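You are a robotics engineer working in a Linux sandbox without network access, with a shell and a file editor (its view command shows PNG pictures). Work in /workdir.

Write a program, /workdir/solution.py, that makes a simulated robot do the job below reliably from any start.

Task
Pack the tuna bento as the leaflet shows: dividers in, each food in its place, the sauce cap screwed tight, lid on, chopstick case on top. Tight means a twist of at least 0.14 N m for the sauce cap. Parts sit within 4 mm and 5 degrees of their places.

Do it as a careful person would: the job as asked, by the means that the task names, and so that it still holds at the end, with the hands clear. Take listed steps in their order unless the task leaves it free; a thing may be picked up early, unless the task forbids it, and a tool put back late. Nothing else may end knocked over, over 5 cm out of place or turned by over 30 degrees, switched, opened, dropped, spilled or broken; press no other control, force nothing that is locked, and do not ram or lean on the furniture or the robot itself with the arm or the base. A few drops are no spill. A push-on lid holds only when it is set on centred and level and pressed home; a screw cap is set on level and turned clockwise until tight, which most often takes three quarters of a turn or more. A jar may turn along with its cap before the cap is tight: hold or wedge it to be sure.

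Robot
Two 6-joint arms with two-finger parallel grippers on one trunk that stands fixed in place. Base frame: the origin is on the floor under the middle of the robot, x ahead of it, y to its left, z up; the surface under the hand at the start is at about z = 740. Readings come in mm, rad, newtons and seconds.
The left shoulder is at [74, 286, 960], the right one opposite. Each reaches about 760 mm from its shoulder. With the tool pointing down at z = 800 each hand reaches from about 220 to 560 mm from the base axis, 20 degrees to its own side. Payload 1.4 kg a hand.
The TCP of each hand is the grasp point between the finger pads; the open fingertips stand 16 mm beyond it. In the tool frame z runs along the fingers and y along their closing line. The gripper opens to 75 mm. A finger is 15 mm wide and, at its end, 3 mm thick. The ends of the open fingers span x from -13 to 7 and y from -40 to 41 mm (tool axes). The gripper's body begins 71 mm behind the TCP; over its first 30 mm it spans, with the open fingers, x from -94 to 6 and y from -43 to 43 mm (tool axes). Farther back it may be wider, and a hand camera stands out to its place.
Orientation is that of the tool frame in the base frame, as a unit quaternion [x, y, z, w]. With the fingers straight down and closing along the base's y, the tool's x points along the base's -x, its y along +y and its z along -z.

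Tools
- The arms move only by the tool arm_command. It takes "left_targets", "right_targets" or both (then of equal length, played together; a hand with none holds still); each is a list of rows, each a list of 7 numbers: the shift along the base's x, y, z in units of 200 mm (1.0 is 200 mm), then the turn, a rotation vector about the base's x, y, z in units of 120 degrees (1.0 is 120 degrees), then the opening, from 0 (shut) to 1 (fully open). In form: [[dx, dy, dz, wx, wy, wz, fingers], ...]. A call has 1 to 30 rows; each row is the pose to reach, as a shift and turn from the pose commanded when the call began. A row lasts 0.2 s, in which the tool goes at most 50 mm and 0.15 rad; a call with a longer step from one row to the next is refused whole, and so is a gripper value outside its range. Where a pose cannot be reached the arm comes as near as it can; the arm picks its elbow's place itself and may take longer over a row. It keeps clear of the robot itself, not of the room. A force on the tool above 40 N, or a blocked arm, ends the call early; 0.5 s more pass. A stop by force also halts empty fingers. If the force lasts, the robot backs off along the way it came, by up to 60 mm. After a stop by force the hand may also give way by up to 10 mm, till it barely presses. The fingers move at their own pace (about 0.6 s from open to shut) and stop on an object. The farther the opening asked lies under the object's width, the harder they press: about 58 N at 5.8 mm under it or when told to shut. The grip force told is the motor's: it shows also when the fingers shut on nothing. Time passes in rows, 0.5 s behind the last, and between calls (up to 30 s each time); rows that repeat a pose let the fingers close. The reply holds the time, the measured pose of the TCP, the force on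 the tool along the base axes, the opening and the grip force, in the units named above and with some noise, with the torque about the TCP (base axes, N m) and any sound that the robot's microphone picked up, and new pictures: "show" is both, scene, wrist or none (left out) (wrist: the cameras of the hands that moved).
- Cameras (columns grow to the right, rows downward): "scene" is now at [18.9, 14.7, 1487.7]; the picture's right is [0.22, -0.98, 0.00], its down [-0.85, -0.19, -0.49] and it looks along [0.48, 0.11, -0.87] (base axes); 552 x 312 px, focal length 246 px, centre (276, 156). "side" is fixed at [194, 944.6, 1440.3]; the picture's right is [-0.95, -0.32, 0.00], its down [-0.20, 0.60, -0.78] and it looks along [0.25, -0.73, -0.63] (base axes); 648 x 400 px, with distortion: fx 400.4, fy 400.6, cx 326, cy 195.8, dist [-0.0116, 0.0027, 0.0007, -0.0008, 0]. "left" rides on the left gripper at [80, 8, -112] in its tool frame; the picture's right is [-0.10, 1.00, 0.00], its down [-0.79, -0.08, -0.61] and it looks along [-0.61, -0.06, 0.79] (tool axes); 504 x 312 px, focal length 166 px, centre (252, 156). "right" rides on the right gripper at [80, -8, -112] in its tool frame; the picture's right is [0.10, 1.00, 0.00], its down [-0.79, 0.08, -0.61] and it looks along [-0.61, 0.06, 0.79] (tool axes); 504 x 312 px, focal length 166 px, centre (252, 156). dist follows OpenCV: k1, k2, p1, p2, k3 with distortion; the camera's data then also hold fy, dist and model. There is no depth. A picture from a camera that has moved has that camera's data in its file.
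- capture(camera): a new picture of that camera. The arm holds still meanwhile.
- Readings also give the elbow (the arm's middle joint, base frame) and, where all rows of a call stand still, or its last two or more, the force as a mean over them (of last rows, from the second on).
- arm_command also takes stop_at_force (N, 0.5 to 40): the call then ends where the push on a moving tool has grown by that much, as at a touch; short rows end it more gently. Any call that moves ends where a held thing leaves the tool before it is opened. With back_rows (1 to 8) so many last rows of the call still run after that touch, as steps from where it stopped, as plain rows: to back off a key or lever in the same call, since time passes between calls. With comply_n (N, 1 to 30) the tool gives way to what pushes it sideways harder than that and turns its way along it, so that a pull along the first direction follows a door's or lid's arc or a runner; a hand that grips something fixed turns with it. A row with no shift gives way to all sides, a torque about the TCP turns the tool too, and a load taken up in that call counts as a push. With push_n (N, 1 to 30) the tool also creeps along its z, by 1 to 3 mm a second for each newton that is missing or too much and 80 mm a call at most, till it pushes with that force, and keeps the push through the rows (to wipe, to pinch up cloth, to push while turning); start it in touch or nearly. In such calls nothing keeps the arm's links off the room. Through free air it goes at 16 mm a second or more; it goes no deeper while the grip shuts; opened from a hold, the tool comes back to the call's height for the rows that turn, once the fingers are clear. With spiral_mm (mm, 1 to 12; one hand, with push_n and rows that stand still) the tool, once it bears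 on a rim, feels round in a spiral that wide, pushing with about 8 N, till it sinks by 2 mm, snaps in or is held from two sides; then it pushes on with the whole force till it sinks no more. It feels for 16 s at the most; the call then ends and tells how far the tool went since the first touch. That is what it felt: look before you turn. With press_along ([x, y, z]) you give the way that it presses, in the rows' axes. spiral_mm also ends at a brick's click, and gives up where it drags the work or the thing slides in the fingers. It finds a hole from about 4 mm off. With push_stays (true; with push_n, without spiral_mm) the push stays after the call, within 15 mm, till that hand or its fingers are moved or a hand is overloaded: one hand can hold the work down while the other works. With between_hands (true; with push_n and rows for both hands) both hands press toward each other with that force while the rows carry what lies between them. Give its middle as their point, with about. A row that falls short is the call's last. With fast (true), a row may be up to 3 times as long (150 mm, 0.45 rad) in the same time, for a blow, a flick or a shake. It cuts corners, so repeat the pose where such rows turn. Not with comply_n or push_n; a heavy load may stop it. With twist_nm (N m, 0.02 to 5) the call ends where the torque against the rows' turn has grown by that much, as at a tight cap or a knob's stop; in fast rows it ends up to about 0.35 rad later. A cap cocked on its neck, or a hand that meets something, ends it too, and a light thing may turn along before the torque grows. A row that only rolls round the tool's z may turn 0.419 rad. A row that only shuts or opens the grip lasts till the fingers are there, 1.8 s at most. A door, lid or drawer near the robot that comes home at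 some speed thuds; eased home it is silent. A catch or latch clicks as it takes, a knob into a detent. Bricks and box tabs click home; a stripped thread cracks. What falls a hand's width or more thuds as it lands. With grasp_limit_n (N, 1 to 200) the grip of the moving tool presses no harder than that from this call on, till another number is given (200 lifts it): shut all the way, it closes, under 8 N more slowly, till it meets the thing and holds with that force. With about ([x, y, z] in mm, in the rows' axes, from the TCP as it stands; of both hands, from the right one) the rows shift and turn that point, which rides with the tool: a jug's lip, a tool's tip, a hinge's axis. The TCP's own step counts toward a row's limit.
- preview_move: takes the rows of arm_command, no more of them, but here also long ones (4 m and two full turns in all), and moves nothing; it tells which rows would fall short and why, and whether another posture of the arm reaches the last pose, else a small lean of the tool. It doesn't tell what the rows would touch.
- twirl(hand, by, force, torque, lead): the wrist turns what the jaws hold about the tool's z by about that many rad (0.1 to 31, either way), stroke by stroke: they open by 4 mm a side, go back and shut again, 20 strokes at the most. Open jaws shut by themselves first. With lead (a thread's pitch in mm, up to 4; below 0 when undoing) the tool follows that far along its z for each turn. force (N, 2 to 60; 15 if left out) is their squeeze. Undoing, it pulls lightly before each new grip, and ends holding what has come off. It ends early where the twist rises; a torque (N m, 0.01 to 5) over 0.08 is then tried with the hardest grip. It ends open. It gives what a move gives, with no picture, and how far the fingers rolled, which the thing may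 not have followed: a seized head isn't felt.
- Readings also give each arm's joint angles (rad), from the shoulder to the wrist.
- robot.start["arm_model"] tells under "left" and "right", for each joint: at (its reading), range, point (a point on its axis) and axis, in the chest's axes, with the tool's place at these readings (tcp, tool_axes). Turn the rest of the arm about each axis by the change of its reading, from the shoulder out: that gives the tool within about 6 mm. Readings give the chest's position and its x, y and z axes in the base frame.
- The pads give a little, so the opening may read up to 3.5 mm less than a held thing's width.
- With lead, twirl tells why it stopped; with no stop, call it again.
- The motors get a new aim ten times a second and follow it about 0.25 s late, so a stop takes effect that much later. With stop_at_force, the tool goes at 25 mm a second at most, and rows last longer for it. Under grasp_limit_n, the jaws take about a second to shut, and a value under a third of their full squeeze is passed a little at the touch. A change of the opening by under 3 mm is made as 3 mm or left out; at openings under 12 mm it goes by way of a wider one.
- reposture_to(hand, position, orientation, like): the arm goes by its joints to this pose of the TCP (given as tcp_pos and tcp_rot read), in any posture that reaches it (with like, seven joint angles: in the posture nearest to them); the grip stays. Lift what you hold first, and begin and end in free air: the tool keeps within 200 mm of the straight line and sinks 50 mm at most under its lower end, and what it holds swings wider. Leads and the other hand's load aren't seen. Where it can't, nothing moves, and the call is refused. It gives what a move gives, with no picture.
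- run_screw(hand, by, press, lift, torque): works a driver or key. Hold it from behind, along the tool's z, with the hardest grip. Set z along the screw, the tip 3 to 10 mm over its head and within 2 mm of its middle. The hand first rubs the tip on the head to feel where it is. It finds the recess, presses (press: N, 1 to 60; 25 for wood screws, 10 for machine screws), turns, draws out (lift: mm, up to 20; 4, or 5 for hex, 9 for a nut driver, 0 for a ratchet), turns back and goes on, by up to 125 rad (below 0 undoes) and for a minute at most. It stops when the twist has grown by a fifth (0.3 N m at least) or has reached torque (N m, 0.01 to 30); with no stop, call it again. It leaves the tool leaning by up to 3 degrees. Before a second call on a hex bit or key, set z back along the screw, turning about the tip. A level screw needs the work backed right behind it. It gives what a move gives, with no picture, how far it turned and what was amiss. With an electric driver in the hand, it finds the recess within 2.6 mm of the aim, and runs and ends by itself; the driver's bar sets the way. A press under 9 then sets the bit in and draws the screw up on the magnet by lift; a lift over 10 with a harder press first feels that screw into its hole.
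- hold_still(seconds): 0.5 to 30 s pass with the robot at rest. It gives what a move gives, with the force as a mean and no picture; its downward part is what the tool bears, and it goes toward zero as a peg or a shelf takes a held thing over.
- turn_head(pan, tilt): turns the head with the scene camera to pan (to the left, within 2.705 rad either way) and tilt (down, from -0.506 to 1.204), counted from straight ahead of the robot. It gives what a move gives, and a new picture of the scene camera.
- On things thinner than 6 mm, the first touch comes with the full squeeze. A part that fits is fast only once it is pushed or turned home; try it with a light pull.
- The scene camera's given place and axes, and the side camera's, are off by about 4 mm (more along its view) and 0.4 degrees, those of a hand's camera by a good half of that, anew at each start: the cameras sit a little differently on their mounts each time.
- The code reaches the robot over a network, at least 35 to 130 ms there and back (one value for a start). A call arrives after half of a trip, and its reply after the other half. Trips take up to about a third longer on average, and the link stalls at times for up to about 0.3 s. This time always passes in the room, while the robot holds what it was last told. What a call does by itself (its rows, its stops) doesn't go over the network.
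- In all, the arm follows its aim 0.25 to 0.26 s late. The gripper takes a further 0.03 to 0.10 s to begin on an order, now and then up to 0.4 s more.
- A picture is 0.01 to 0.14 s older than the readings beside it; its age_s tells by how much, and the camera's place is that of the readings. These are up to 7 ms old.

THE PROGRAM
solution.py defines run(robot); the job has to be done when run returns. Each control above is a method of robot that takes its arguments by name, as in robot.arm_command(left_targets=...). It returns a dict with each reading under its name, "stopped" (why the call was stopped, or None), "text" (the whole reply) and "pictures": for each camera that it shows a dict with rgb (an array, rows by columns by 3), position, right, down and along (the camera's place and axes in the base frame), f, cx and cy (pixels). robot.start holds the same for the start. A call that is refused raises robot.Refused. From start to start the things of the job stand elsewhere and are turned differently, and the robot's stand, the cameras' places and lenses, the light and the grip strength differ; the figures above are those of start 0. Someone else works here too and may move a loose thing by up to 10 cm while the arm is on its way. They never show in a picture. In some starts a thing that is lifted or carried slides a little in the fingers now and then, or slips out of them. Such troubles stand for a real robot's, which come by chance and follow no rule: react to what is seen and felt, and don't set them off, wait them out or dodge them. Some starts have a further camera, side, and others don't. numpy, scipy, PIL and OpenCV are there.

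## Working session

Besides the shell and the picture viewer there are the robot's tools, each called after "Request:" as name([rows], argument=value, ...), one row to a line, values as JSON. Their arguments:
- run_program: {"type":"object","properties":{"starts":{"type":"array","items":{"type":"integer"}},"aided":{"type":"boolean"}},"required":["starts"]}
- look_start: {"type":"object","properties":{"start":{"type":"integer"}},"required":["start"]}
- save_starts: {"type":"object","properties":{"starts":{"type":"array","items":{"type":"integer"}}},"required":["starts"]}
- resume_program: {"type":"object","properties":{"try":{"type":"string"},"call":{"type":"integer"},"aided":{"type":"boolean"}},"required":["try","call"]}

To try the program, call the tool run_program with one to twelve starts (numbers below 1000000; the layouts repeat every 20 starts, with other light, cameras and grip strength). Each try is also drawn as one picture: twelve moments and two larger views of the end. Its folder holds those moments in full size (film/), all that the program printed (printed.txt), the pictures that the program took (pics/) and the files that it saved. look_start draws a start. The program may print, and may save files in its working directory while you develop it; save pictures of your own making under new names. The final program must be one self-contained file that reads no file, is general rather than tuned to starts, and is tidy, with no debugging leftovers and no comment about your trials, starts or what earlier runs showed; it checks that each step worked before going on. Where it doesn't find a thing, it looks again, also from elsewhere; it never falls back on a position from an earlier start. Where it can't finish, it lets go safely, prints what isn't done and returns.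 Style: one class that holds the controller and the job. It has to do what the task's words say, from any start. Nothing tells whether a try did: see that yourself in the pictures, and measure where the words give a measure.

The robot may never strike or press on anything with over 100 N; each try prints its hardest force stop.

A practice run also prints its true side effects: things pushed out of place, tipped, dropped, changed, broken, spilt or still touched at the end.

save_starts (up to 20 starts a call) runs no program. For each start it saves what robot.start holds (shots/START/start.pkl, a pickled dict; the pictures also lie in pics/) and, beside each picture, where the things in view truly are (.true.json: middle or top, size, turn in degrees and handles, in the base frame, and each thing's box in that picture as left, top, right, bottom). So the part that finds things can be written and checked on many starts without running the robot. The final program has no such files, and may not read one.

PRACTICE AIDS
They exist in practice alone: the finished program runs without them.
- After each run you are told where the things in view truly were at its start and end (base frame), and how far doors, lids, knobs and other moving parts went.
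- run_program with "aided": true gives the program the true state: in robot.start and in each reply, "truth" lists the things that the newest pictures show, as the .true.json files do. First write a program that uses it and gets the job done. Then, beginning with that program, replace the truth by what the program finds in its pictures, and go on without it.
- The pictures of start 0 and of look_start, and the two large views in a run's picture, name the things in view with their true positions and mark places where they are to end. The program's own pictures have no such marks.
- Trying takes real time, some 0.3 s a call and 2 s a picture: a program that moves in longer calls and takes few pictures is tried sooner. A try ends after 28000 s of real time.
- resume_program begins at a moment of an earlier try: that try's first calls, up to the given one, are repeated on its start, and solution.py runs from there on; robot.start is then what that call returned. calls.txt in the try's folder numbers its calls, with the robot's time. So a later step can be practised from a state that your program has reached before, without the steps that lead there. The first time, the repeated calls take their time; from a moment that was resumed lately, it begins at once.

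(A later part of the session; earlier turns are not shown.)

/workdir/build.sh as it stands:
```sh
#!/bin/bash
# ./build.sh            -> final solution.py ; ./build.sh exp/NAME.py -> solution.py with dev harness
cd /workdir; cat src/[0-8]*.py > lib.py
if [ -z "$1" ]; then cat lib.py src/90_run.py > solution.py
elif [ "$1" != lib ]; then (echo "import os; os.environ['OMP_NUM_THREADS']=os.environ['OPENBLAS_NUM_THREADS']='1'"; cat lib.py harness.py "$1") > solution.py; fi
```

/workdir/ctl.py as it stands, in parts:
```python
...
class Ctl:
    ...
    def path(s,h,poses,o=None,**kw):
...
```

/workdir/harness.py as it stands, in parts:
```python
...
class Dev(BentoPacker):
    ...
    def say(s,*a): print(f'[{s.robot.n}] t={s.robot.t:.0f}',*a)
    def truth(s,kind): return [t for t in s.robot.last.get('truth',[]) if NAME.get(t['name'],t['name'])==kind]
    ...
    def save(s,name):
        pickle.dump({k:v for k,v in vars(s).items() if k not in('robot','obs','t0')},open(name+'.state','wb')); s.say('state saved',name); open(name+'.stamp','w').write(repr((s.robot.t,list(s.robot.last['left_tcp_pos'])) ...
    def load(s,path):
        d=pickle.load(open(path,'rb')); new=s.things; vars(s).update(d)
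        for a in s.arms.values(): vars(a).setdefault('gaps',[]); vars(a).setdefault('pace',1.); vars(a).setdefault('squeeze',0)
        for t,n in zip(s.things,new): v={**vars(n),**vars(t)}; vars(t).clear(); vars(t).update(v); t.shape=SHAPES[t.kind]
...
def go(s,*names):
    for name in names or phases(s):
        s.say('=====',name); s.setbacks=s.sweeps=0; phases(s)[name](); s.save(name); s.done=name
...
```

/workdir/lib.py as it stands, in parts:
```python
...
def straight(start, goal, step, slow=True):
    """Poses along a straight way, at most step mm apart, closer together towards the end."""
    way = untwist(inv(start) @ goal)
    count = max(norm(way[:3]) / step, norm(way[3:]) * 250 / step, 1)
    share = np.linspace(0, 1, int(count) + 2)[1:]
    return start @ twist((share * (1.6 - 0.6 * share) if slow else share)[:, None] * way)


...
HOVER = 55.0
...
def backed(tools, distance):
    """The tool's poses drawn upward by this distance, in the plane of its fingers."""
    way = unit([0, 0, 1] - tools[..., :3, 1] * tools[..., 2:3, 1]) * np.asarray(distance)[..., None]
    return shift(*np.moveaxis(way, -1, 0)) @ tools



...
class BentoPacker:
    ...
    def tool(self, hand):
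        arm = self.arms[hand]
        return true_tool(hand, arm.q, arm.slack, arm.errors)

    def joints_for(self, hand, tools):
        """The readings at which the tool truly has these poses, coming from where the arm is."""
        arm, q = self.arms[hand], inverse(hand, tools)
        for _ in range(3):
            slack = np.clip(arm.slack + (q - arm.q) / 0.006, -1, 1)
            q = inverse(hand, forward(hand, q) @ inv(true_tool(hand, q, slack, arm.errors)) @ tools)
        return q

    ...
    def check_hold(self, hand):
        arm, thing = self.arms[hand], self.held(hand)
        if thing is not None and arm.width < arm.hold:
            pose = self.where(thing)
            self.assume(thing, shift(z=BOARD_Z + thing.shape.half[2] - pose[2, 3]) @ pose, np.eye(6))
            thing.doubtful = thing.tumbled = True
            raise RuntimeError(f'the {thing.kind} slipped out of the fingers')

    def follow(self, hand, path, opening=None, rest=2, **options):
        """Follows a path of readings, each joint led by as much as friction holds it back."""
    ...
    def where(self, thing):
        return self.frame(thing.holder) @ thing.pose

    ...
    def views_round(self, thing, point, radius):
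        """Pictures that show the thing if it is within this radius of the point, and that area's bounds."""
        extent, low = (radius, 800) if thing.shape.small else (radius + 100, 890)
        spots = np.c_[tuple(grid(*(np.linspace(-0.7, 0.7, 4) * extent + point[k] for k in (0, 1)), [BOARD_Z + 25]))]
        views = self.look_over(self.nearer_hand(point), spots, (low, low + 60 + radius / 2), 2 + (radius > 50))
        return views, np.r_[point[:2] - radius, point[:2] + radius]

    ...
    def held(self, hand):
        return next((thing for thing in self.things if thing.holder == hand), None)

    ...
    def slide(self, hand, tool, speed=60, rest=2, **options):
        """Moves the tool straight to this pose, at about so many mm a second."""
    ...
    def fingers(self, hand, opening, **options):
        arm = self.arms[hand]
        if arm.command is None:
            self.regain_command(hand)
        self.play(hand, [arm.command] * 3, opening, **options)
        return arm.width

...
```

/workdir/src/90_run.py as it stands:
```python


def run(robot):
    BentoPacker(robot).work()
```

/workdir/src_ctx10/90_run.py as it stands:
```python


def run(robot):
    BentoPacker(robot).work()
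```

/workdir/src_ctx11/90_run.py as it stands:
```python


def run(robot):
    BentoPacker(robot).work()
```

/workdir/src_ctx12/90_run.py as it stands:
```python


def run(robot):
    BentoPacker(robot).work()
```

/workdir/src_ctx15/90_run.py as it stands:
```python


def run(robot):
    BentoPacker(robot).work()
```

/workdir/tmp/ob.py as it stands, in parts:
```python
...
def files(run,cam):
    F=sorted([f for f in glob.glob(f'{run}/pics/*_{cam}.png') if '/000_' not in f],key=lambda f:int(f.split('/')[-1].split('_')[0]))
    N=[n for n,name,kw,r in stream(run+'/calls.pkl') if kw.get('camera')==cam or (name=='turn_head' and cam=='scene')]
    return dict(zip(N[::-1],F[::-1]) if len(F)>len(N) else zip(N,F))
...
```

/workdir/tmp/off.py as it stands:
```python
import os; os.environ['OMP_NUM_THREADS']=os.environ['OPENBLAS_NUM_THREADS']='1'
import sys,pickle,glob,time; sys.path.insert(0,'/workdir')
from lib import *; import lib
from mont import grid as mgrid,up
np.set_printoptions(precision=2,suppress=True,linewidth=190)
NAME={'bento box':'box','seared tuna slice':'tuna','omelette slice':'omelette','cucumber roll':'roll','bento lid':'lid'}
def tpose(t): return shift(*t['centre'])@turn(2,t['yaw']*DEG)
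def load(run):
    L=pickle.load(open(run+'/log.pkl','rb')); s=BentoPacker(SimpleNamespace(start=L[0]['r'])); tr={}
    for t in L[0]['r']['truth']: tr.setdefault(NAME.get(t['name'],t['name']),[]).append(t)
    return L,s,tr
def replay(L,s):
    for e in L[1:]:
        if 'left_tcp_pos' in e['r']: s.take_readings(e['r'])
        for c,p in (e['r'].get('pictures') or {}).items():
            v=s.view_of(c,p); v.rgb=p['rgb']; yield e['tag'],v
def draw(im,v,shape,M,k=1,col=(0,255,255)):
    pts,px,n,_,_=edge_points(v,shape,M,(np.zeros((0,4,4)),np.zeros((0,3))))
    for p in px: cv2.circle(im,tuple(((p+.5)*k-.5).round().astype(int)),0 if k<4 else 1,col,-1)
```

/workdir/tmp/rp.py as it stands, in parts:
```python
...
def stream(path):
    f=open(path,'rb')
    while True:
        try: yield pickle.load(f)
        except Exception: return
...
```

```bash
cd /workdir && cat src/20_class.py; cat src/30_plan.py | grep -n "def \|\"\"\"" | cut -c1-170
```

```text
# ---------------------------------------------------------------- the controller and the job

KINDS = (['box', 'lid', 'case', 'long divider'] + ['short divider'] * 2 + ['tuna'] * 3 + ['omelette'] * 2
         + ['rice ball'] * 2 + ['ginger cup', 'bean cup'] + ['roll'] * 2 + ['pot', 'cap'])
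PARKED = {'left': np.array([1.25, -0.15, 1.5, 1.4, 0, 0]), 'right': np.array([-0.15, -0.4, 1.3, 1.4, 0, 0])}
JOINT_LEVER = np.array([400, 450, 450, 250, 180, 120])
# How far a joint may jump as it breaks loose, backward and forward.
JOINT_JOLT = np.array([[2, 9, 5, 4, 2.5, 2.5], [2, 5, 5, 4, 2.5, 2.5]]) / 1e3
JOINT_CHOICES = np.c_[tuple(grid(*[[0, 1]] * 6))][1:]


class BentoPacker:
    def __init__(self, robot):
        self.robot = robot
        self.rng = np.random.default_rng(0)
        self.arms = {hand: SimpleNamespace(q=None, goal=None, command=None, slack=np.zeros(6), errors=ERROR_MEAN.copy(),
                                           width=75.0, squeeze=0, opening=75.0, margin=45, hold=0, sliding=None, lifted=None,
                                           gaps=[], pace=1.0, rows=np.arange(36) + 36 * k)
                     for k, hand in enumerate(SIDE)}
        self.things = [SimpleNamespace(number=k, kind=kind, shape=SHAPES[kind], pose=None, holder=None, origin=None,
                                       place=None, seated=False, doubtful=False, tumbled=False, ambiguous=False,
                                       ignored=False, heading=np.zeros(3), shunned=[], tries=0,
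                                       rows=np.arange(6) + 72 + 6 * k)
                       for k, kind in enumerate(KINDS)]
        self.box, self.lid, self.case, *self.dividers = self.things[:6]
        self.pot, self.cap = self.things[-2:]
        self.cov = np.diag(np.r_[ERROR_SPREAD, ERROR_SPREAD, np.zeros(6 * len(KINDS))]**2)
        self.gains, self.fixtures, self.floors, self.board, self.leaflet = {}, [], [], None, None
        self.front, self.examined, self.packed, self.box_cost = np.eye(4), None, [], np.inf
        self.capping = self.tight = False
        self.take_readings(robot.start)

    # ------------------------------------------------------------ moving the arms

    def take_readings(self, reply):
        for hand, arm in self.arms.items():
            angles, side = reply[hand + '_joint angles'], SIDE[hand]
            tool = forward(hand, [-side * angles[0], angles[1], angles[3], angles[4],
                                  side * (angles[5] - np.pi / 2), side * angles[6]])
            tool[:3, 3] = reply[hand + '_tcp_pos']
            self.joints_moved(arm, inverse(hand, tool))
            arm.width, arm.squeeze = reply[hand + '_width'], reply[hand + '_grip_force']
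        return reply

    def joints_moved(self, arm, q):
        """Follows the joints' play; the wandering part of the errors is forgotten with the way covered."""
        if arm.q is not None:
            moved = np.sign(q - arm.q) * np.maximum(abs(q - arm.q) - 0.0015, 0)
            arm.slack = np.clip(arm.slack + moved / 0.003, -1, 1)
            kept, rows = np.exp(-norm(moved) / 0.6 - 0.2 * np.minimum(abs(moved) / 0.01, 1)), arm.rows[WANDER]
            arm.errors[WANDER] *= kept
            self.cov[rows] *= kept[:, None]
            self.cov[:, rows] *= kept
            self.cov[rows, rows] += (1 - kept**2) * ERROR_SPREAD[WANDER]**2
        arm.q = q
        if arm.command is None:
            arm.goal = q

    def tool(self, hand):
        arm = self.arms[hand]
        return true_tool(hand, arm.q, arm.slack, arm.errors)

    def joints_for(self, hand, tools):
        """The readings at which the tool truly has these poses, coming from where the arm is."""
        arm, q = self.arms[hand], inverse(hand, tools)
        for _ in range(3):
            slack = np.clip(arm.slack + (q - arm.q) / 0.006, -1, 1)
            q = inverse(hand, forward(hand, q) @ inv(true_tool(hand, q, slack, arm.errors)) @ tools)
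        return q

    def regain_command(self, hand):
        """Rows count from the commanded pose, which is unknown at the start and after a stop: set it anew."""
        arm = self.arms[hand]
        q = np.clip(arm.q, JOINT_LOW, JOINT_HIGH)
        tool = forward(hand, q - JOINT_SINK)
        arm.command, arm.goal = q, q
        try:
            self.take_readings(self.robot.reposture_to(hand=hand, position=tool[:3, 3].tolist(),
                                                       orientation=Rotation.from_matrix(tool[:3, :3]).as_quat().tolist()))
        except self.robot.Refused:
            arm.command = arm.q + JOINT_SINK

    def play(self, hand, commands, opening=None, **options):
        """Runs the arm through these joint commands; returns the last reply, or None if it was stopped."""
        arm = self.arms[hand]
        if arm.command is None:
            self.regain_command(hand)
        arm.opening = arm.opening if opening is None else float(np.clip(opening, 0, 75))
        dense = [arm.command]
        for q in commands:
            step = untwist(inv(forward(hand, dense[-1])) @ forward(hand, q))
            count = int(max(norm(step[:3]) / 44, norm(step[3:]) / 0.135, abs(q - dense[-1]).max() / 0.15)) + 1
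            dense += list(np.linspace(dense[-1], q, count + 1)[1:])
        for first in range(1, len(dense), 30):
            start, tools = (forward(hand, q - JOINT_SINK) for q in (arm.command, dense[first:first + 30]))
            rows = np.c_[(tools - start)[:, :3, 3] / 200, untwist(tools @ inv(start))[:, 3:] / (120 * DEG),
                         np.full(len(tools), arm.opening / 75)]
            reply = self.take_readings(self.robot.arm_command(**{hand + '_targets': rows.tolist()}, **options))
            arm.command = dense[first + len(tools) - 1]
            if reply['stopped'] or 'push_n' in options or any('out of reach' in key for key in reply):
                for each in self.arms.values():
                    each.command, each.goal = None, each.q
                reply = None
                break
        self.check_hold(hand)
        return reply

    def check_hold(self, hand):
        arm, thing = self.arms[hand], self.held(hand)
        if thing is not None and arm.width < arm.hold:
            pose = self.where(thing)
            self.assume(thing, shift(z=BOARD_Z + thing.shape.half[2] - pose[2, 3]) @ pose, np.eye(6))
            thing.doubtful = thing.tumbled = True
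            raise RuntimeError(f'the {thing.kind} slipped out of the fingers')

    def follow(self, hand, path, opening=None, rest=2, **options):
        """Follows a path of readings, each joint led by as much as friction holds it back."""
        arm = self.arms[hand]
        if arm.command is None:
            self.regain_command(hand)
        path = np.vstack([arm.goal, path])
        lag = friction_lag(hand, path)
        lead, commands = np.clip((arm.command - arm.goal) / lag[0], -1, 1), []
        for k in range(1, len(path)):
            lead = np.clip(lead + (path[k] - path[k - 1]) / 0.004, -1, 1)
            commands.append(path[k] + lead * lag[k])
        arm.goal = path[-1]
        return self.play(hand, commands + commands[-1:] * rest, opening, **options)

    def sweep(self, hand, way, pace):
        """A path by the joints through these angles, which slows down towards each of them."""
        path = [self.arms[hand].goal]
        for goal in way:
            start = path[-1]
            step = untwist(inv(forward(hand, start)) @ forward(hand, goal))
            count = max(norm(step[:3]) / 34, norm(step[3:]) / 0.11, abs(goal - start).max() / 0.11) / pace
            if count > 0.05:
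                share = np.r_[np.linspace(0, 1 - 0.4 / max(count, 1), int(count) + 2)[1:], 1]
                path += list(start + share[:, None] * (goal - start))
        return path[1:] + path[-1:]

    def miss(self, hand, target):
        return untwist(inv(self.tool(hand)) @ target)

    def settle(self, hand, target, tolerance, tries=6):
        """Works the tool up to this pose against the joints' friction, moving as few joints as will do.
        An outstretched arm swings past its aim, and is then given smaller steps."""
        arm, tolerance = self.arms[hand], np.array(tolerance)
        for _ in range(tries):
            miss = self.miss(hand, target) / tolerance
            if arm.command is None or abs(miss).max() < 1:
                break
            slopes = (untwist(inv(forward(hand, arm.q)) @ forward(hand, arm.q + 1e-5 * np.eye(6))) / tolerance).T * 1e5
            some = slopes * JOINT_CHOICES[:, None]
            ways = np.linalg.solve(np.swapaxes(some, 1, 2) @ some + 400 * np.eye(6), (miss @ some)[..., None])[..., 0]
            jolt = (JOINT_CHOICES * (norm(slopes, axis=0) * JOINT_JOLT[(ways > 0) * 1, np.arange(6)])**2).sum(1)
            way = arm.pace * ways[np.argmin(((ways @ slopes.T - miss)**2).sum(1) + 0.4 * jolt)]
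            sign, lag = np.sign(way), friction_lag(hand, arm.q) * (0.7 + 0.3 * arm.pace)
            lead = np.clip(sign * (arm.command - arm.q) + np.maximum(0.002, 0.6 * abs(way)),
                           lag + arm.errors[12:18] * (1 - sign * arm.slack) + abs(way), 1.4 * lag + 0.012 + abs(way))
            self.play(hand, [np.where(sign, arm.q + sign * lead, arm.command)] * 3)
            before, after = (miss * tolerance)[:3], self.miss(hand, target)[:3]
            swung = norm(before) > 3.5 and after @ before < -0.6 * before @ before
            arm.pace = np.clip(arm.pace * (0.45 if swung else 1.25), 0.2, 1)
        self.relax(hand)

    def relax(self, hand):
        """Takes the strain off joints that stick far behind their command, lest they jump later."""
        arm = self.arms[hand]
        lag = friction_lag(hand, arm.q)
        if arm.command is not None and (abs(arm.command - arm.q) > 1.15 * lag).any():
            self.play(hand, [np.clip(arm.command, arm.q - 0.7 * lag, arm.q + 0.7 * lag)])
        arm.goal = arm.q

3:    def solids(self, without=(), floor=True, room=True):
12:    def clearance(self, tools, balls, without=(), floor=True):
15:    def held(self, hand):
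18:    def bulk(self, hand, opening):
19:        """Balls for the hand with what it holds."""
28:    def rough_joints(self, hand, tools):
32:    def awkwardness(self, hand, tools):
33:        """How near these poses are to the ends of the arm's reach; infinite beyond them."""
38:    def route(self, hand, goal, balls, margin):
39:        """Joint angles to pass on the way to these, so that the hand keeps clear; None if there are none."""
59:    def travel(self, hand, goal, opening=None):
60:        """Takes the arm to these joint angles through free air."""
74:    def slide(self, hand, tool, speed=60, rest=2, **options):
75:        """Moves the tool straight to this pose, at about so many mm a second."""
84:    def park(self, hand):
88:    def use(self, hand):
89:        """Gets the other arm out of this one's way."""
96:    def outlooks(self, hand, points, heights, count=9000):
97:        """Random poses in reach near these points, and which points each one's camera sees beside the fingers."""
106:    def calibrate(self, hand, count=7):
107:        """Learns the arm's errors from views of the box's rim in postures that differ much.
110:        """
```

```bash
cd /workdir && python - <<'E'
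import cv2,numpy as np,json,glob
ims=[]
a=cv2.imread('runs/047_start126/pics/286_left.png'); ims.append(cv2.resize(a[100:170,0:130],None,fx=6,fy=6,interpolation=cv2.INTER_CUBIC))
a=cv2.imread('start0/pics/000_left.png'); print(a.shape)
a=cv2.imread('start0/pics/000_scene.png'); print(a.shape)
import sys; sys.path.insert(0,'tmp')
from rp import *
O=[o for o in stream('runs/047_start126/obs.pkl') if o['kind']=='short divider' and o['ok']]
for o in O: 
    eye=np.linalg.inv(o['M1'])[:3,3]; print(o['n'],o['held'],eye.round(0),end='; ')
print()
O=[o for o in stream('runs/047_start126/obs.pkl') if o['kind']=='long divider' and o['ok']]
for o in O: 
    eye=np.linalg.inv(o['M1'])[:3,3]; print(o['n'],o['held'],eye.round(0),end='; ')
E
sed -n 1,137p src/30_plan.py | sed -n '1,105p'
```

```text
(312, 504, 3)
(312, 552, 3)
45 None [  3. -55. 312.]; 45 None [  8. -93. 312.]; 60 None [ -72. -180.  210.]; 63 None [  37. -241.  176.]; 77 None [-283.    8.  145.]; 174 None [133.  -6. 156.]; 176 None [ 89.  -5. 157.]; 178 None [132.  -6. 127.]; 180 None [133.  -7. 101.]; 183 left [133.  -6. 101.]; 202 None [137.  -9. 155.]; 204 None [ 91.  -8. 154.]; 206 None [133.  -7. 125.]; 208 None [134.  -9. 100.]; 211 None [134.  -7. 100.]; 247 None [-20. 298.   3.]; 249 None [  59.  253. -151.]; 
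13 None [334.  27. 271.]; 15 None [ 13. 144. 217.]; 32 None [-272.  221.  298.]; 45 None [  9. -17. 312.]; 60 None [ -71. -105.  212.]; 63 None [  39. -165.  177.]; 144 None [113.  -5. 180.]; 146 None [124.  -6. 180.]; 148 None [115.  -5. 151.]; 150 None [115.  -6. 123.]; 153 left [115.  -7. 123.];     # ------------------------------------------------------------ keeping clear

    def solids(self, without=(), floor=True, room=True):
        solids = self.fixtures + self.floors * floor if room else []
        for thing in self.known(without):
            if thing.holder not in SIDE and not (thing.holder == 'box' and self.box in without):
                pose, shape = self.where(thing), thing.shape
                corner = 0 if shape.period else shape.half[0]
                solids += [(pose @ shift(*middle), half, corner) for middle, half in [*shape.boxes, *shape.panes]]
        return solids

    def clearance(self, tools, balls, without=(), floor=True):
        return (distances(carry(tools, balls[:, :3]), self.solids(without, floor)) - balls[:, 3]).min(-1)

    def held(self, hand):
        return next((thing for thing in self.things if thing.holder == hand), None)

    def bulk(self, hand, opening):
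        """Balls for the hand with what it holds."""
        thing, balls = self.held(hand), hand_points(opening, 8)
        if thing is None:
            balls = np.r_[balls, hand_points(opening / 3, 12)[:-len(BODY_POINTS)]]
        else:
            load = carry(thing.pose, corner_points(thing.shape))
            balls = np.r_[balls, np.c_[load, np.full(len(load), 12 * (thing is self.box))]]
        return balls

    def rough_joints(self, hand, tools):
        errors = self.arms[hand].errors
        return inverse(hand, tools) - errors[:6] - errors[6:12] * [0, 10, 5, 1, 0, 0]

    def awkwardness(self, hand, tools):
        """How near these poses are to the ends of the arm's reach; infinite beyond them."""
        q = self.rough_joints(hand, tools)
        margin = joint_margin(q)
        return np.where(margin > 0.07, (0.3 - margin).clip(0) * 4 + stretch(q), np.inf)

    def route(self, hand, goal, balls, margin):
        """Joint angles to pass on the way to these, so that the hand keeps clear; None if there are none."""
        arm = self.arms[hand]
        ends = np.array([arm.goal, goal])
        tools = true_tool(hand, ends, 0, arm.errors)
        room = np.minimum(self.clearance(tools, balls), margin)
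        inward = unit([60, 300 * SIDE[hand]] - tools[:, :2, 3])
        ways = [ends]
        for rise, pull in sorted(zip(*grid([0, 20, 45, 75, 110, 160, 220], [0, 40, 100, 170])), key=sum):
            raised = shift(*(pull * inward).T, tools[:, 2, 3].max() + rise - tools[:, 2, 3]) @ tools
            above = np.clip(self.joints_for(hand, raised), JOINT_LOW + 0.05, JOINT_HIGH - 0.05)
            ways.append(np.r_[ends[:1], above, ends[1:]])
        for way in ways:
            path = np.vstack([np.linspace(a, b, int((abs(b - a) * JOINT_LEVER).sum() / 15) + 2)
                              for a, b in zip(way, way[1:])])
            gone = np.r_[0, np.cumsum(norm(np.diff(path, axis=0) * JOINT_LEVER, axis=1))]
            needed = np.minimum(np.minimum(room[0] + 0.15 * gone, room[1] + 0.15 * (gone[-1] - gone)), margin) - 2
            if (self.clearance(true_tool(hand, path, 0, arm.errors), balls) > needed).all():
                return way[1:]
        return None

    def travel(self, hand, goal, opening=None):
        """Takes the arm to these joint angles through free air."""
        arm = self.arms[hand]
        for _ in range(3):
            if arm.command is None:
                self.regain_command(hand)
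            width = arm.width if self.held(hand) else max(arm.width, opening or 0)
            way = self.route(hand, goal, self.bulk(hand, width), arm.margin)
            if way is None:
                return False
            pace, opening = (0.6, None) if self.held(hand) else (1.0, opening)
            if self.follow(hand, self.sweep(hand, way, pace), opening):
                return True
        return False

    def slide(self, hand, tool, speed=60, rest=2, **options):
        """Moves the tool straight to this pose, at about so many mm a second."""
        arm = self.arms[hand]
        if arm.command is None:
            self.regain_command(hand)
        path = self.joints_for(hand, straight(true_tool(hand, arm.goal, arm.slack, arm.errors), tool, speed / 5))
        if joint_margin(path[-1]) < -0.01:
            return None
        return self.follow(hand, np.clip(path, JOINT_LOW, JOINT_HIGH), rest=rest, **options)

    def park(self, hand):
        if abs(self.arms[hand].q - PARKED[hand]).max() > 0.1:
            self.travel(hand, PARKED[hand], 75)

    def use(self, hand):
        """Gets the other arm out of this one's way."""
        for other in SIDE:
            if other != hand:
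                self.park(other)

    # ------------------------------------------------------------ choosing views

    def outlooks(self, hand, points, heights, count=9000):
        """Random poses in reach near these points, and which points each one's camera sees beside the fingers."""
        draw = lambda low, high: self.rng.uniform(low, high, count)
        x, y, _ = points[self.rng.integers(len(points), size=count)].T
        reach = heights[1] - BOARD_Z
        tools = (shift(x + draw(-reach - 60, reach / 2), y + draw(-reach - 60, reach + 60), draw(*heights))
                 @ turn(2, draw(-np.pi, np.pi)) @ turn(0, draw(-0.4, 0.4)) @ turn(1, draw(-0.7, 0.5)) @ FLIP)
        tools = tools[self.awkwardness(hand, tools) < 1]
        return tools, in_sight(hand, tools, points)
```

```bash
cd /workdir && sed -n 250,304p src/40_job.py; cat src/16_room.py
```

```text
        cap, pot = self.cap, self.pot
        cap.place = shift(z=19.3) @ pot.place
        if self.fetch(cap) is None:
            return
        arc = self.stroke(cap.place)
        seen = self.sees_pot(arc[0])
        if seen and self.misfit(pot)[0] < 14:
            self.capping = True
            self.turn_down(self.set_on(arc))
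        elif self.capping:
            self.reshape_pot('closed pot')
            self.assume(pot, self.where(cap) @ shift(z=-12), self.cov[np.ix_(cap.rows, cap.rows)], 'left')
            cap.pose, cap.holder, cap.ignored = None, None, True
            self.capping = pot.seated = False
            if not seen:
                self.reach('left', self.over('left', shift(z=-12) @ arc[0], 'box', 45))
                self.turn_down(shift(z=-12) @ arc)
        else:
            pot.doubtful = True

    def cap_came_off(self):
        cap, pot = self.cap, self.pot
        self.assume(cap, self.where(pot) @ shift(z=12), self.cov[np.ix_(pot.rows, pot.rows)], 'left')
        self.reshape_pot('pot')
        self.assume(pot, self.where(self.box) @ pot.place, np.diag(FINE**2), 'box')
        pot.doubtful = pot.tumbled = True
        raise RuntimeError('the pot does not hang on the cap')

    def seal_pot(self):
        """One step towards having the pot in its place with the cap tight; True once it is so."""
        if self.pot.kind == 'closed pot' and not self.tight:
            self.tight = self.tighten()
        elif self.fill() and not self.tight:
            self.close_pot()
        return self.tight and all(map(self.sits, self.packed))

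    def tighten(self):
        """Lifts the pot by its cap; the right hand holds it while the left one twists.  True once the cap is tight."""
        pot = self.pot
        if self.fetch(pot) is None:
            return False
        self.reach('left', forward('left', SHOWING))
        self.look_at_load('left')
        axis = shift(z=-12) @ turn(2, yaw_of(inv(pot.pose) @ FLIP)) @ FLIP
        body = self.where(pot) @ axis
        turned = lambda angle: body @ turn(2, angle) @ inv(axis) @ inv(pot.pose)
        grip = lambda back, lower=0: (self.where(pot) @ axis @ turn(2, -0.9) @ turn(1, -np.pi / 2)
                                      @ shift(2.5 + lower, 0, -9 - back))
        self.approach('left', turned(-0.8))
        self.travel('right', self.joints_for('right', grip(130)), 62)
        try:
            for back, lower in ((60, 0), (30, 0), (0, 0), (0, 3), (0, 6)):
                self.approach('right', grip(back, lower))
                self.aim('right', lambda: grip(back, lower), [pot], FINE * (1.3 + back / 30), 2)
                if not back and self.hold_pot():
# ---------------------------------------------------------------- distances

def distances(points, solids):
    """Distance of each point from the nearest solid (pose, half sizes, corner radius), up to 60 mm."""
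    flat = points.reshape(-1, 3).astype(np.float32)
    least, low, high = np.full(len(flat), 60.0), flat.min(0, initial=1e4), flat.max(0, initial=-1e4)
    for pose, half, corner in solids:
        middle, extent = pose[:3, 3], abs(pose[:3, :3]) @ half + 60
        if (middle - extent < high).all() and (middle + extent > low).all():
            near = np.flatnonzero(abs(flat[:, 2] - middle[2]) < extent[2])
            near = near[(abs(flat[near, :2] - middle[:2]) < extent[:2]).all(1)]
            x, y, z = (abs((flat[near] - middle) @ pose[:3, :3]) - half + [corner, corner, 0]).T
            side = np.hypot(x.clip(0), y.clip(0)) + np.minimum(np.maximum(x, y), 0) - corner
            gap = np.hypot(side.clip(0), z.clip(0)) + np.minimum(np.maximum(side, z), 0)
            least[near] = np.minimum(least[near], gap)
    return least.reshape(points.shape[:-1])


def hand_points(opening, step=5):
    """Balls (x, y, z, radius) that stand for the hand, in the tool's frame."""
    fingers = finger_points(opening, step).reshape(-1, 3)
    return np.r_[np.c_[fingers, np.zeros(len(fingers))], np.c_[BODY_POINTS, np.full(len(BODY_POINTS), 8)]]


def opened(balls, openings):
    """The points of a shut hand's balls, with the fingers moved to each of these openings."""
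    sides = np.repeat([1, -1, 0], [(len(balls) - len(BODY_POINTS)) // 2] * 2 + [len(BODY_POINTS)])
    return balls[:, :3] + sides[:, None] * [0, 0.5, 0] * openings[..., None, None]


def corner_points(shape, step=12):
    """Points along the edges of the shape's bulk."""
    x, y, z = shape.half
    if not shape.period:
        angle, height = grid(np.arange(16) * np.pi / 8, [-z, z])
        return np.c_[x * np.cos(angle), x * np.sin(angle), height]
    points = np.c_[tuple(grid(*(np.linspace(-1, 1, int(2 * half / step) + 2) for half in shape.half)))]
    return points[(abs(points) == 1).sum(1) >= 2] * shape.half


def straight(start, goal, step, slow=True):
    """Poses along a straight way, at most step mm apart, closer together towards the end."""
    way = untwist(inv(start) @ goal)
    count = max(norm(way[:3]) / step, norm(way[3:]) * 250 / step, 1)
    share = np.linspace(0, 1, int(count) + 2)[1:]
    return start @ twist((share * (1.6 - 0.6 * share) if slow else share)[:, None] * way)


def in_sight(hand, tools, points):
    """Which points the hand's camera sees beside the open fingers, at each of the tool's poses."""
    seen = carry(inv(tools @ CAMERA_MOUNT[hand]), points)
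    u, v = np.moveaxis(seen[..., :2] / seen[..., 2:].clip(1), -1, 0)
    return (abs(u) < 1.3) & (abs(v) < 0.8) & ((v < -0.22) | (abs(u) > 0.8 + v) | (abs(u) < 0.1) & (v < 0.1))
```

```bash
cd /workdir && cat > tmp/n1.py <<'E'
import sys; sys.path.insert(0,'tmp')
from ob import *
from rp import stream
run='runs/047_start126'; ims=[]
for n,kind in((15,'long divider'),(63,'long divider'),(63,'short divider'),(60,'short divider')):
    o=[o for o in stream(run+'/obs.pkl') if o['kind']==kind and o['n']==n][-1]
    F=files(run,o['hand']); im=cv2.imread(F[n]); j=json.load(open(F[n][:-3]+'json'))
    x,z=np.meshgrid(np.arange(-125,125,.2),np.arange(25,-25,-.2)); eye=np.linalg.inv(o['M1'])[:3,3]
    P=np.stack([x,0*x+2.5*np.sign(eye[1]),z],-1)@o['M1'][:3,:3].T+o['M1'][:3,3]
    u=(P[...,:2]/P[...,2:]*j['f']+[j['cx']-.5,j['cy']-.5]).astype(np.float32); ims.append(cv2.remap(im,u[...,0],u[...,1],cv2.INTER_CUBIC))
cv2.imwrite('tmp/a.png',np.vstack(ims))
E
python tmp/n1.py
```

```text
(no output)
```

View /workdir/tmp/a.png

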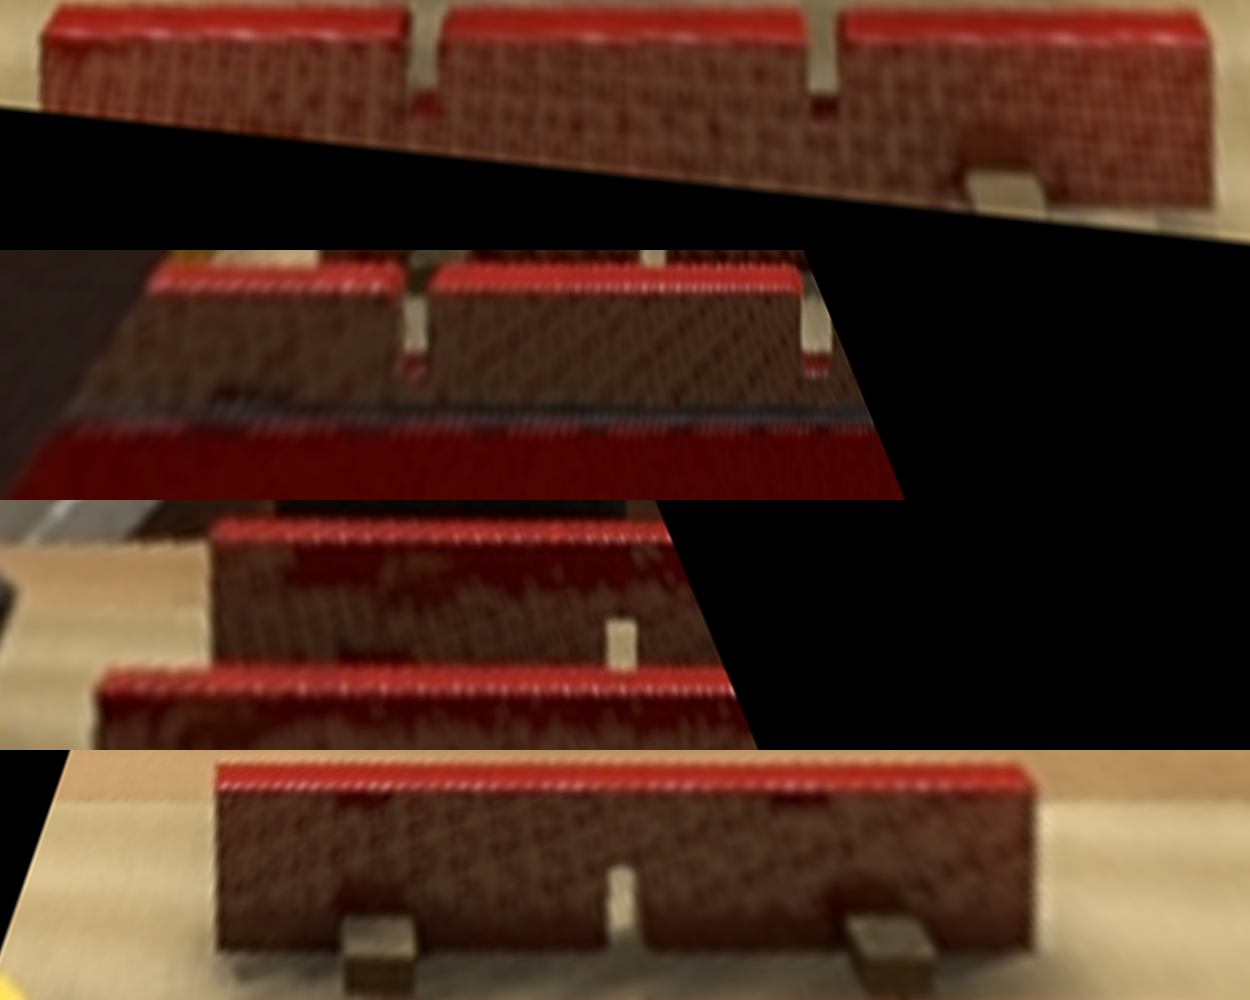

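```bash
cd /workdir && cat > exp/d1.py <<'E'
def dropping(s,victim,height):
    "lets the thing go once, this far into the lift"
    old=s.withdraw; state={'n':0}
    def withdraw(hand,distance=HOVER):
        th=s.held(hand)
        if th is not None and not state['n'] and victim(th):
            state['n']=1; w=s.arms[hand].width; s.slide(hand,backed(s.tool(hand),height),rest=0); s.say('DROP',th.kind,height)
            hold=s.arms[hand].hold; s.arms[hand].hold=0
            s.follow(hand,s.joints_for(hand,straight(s.tool(hand),backed(s.tool(hand),25),8)),w+7); s.fingers(hand,0); s.arms[hand].hold=hold
            s.say('TRUE',[(t['centre'],t['yaw'],t['tilt']) for t in s.truth(th.kind)]); s.check_hold(hand)
        return old(hand,distance)
    s.withdraw=withdraw
def experiment(s):
    import os
    n=int(os.getcwd().split('start')[-1]); s.quiet=True; go(s,'survey','box'); k=n//20%3; r=np.random.default_rng(n); seen=[]
    def victim(th):
        if th in s.dividers and th not in seen: seen.append(th)
        return len(seen)==k+1 and th is seen[-1]
    dropping(s,victim,r.uniform(18,50)); s.save=lambda name:None
    def back_off():
        BentoPacker.back_off(s); th=seen[-1]; s.say('VIEWS',s.where(th)[:3,3])
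        del s.withdraw,s.back_off,s.save; Dev.save(s,'dropped')
        for _ in range(2):
            V,_=s.views_round(th,s.where(th)[:3,3],140 if _==0 else 60); s.say('TRUE',[v.n for v in V],[(t['centre'],t['yaw'],t['tilt']) for t in s.truth(th.kind)])
        raise KeyError('data')
    s.back_off=back_off
    go(s,'dividers')
E
./build.sh exp/d1.py; ls runs | tail -2
```

```text
047_start262
047_start288
```

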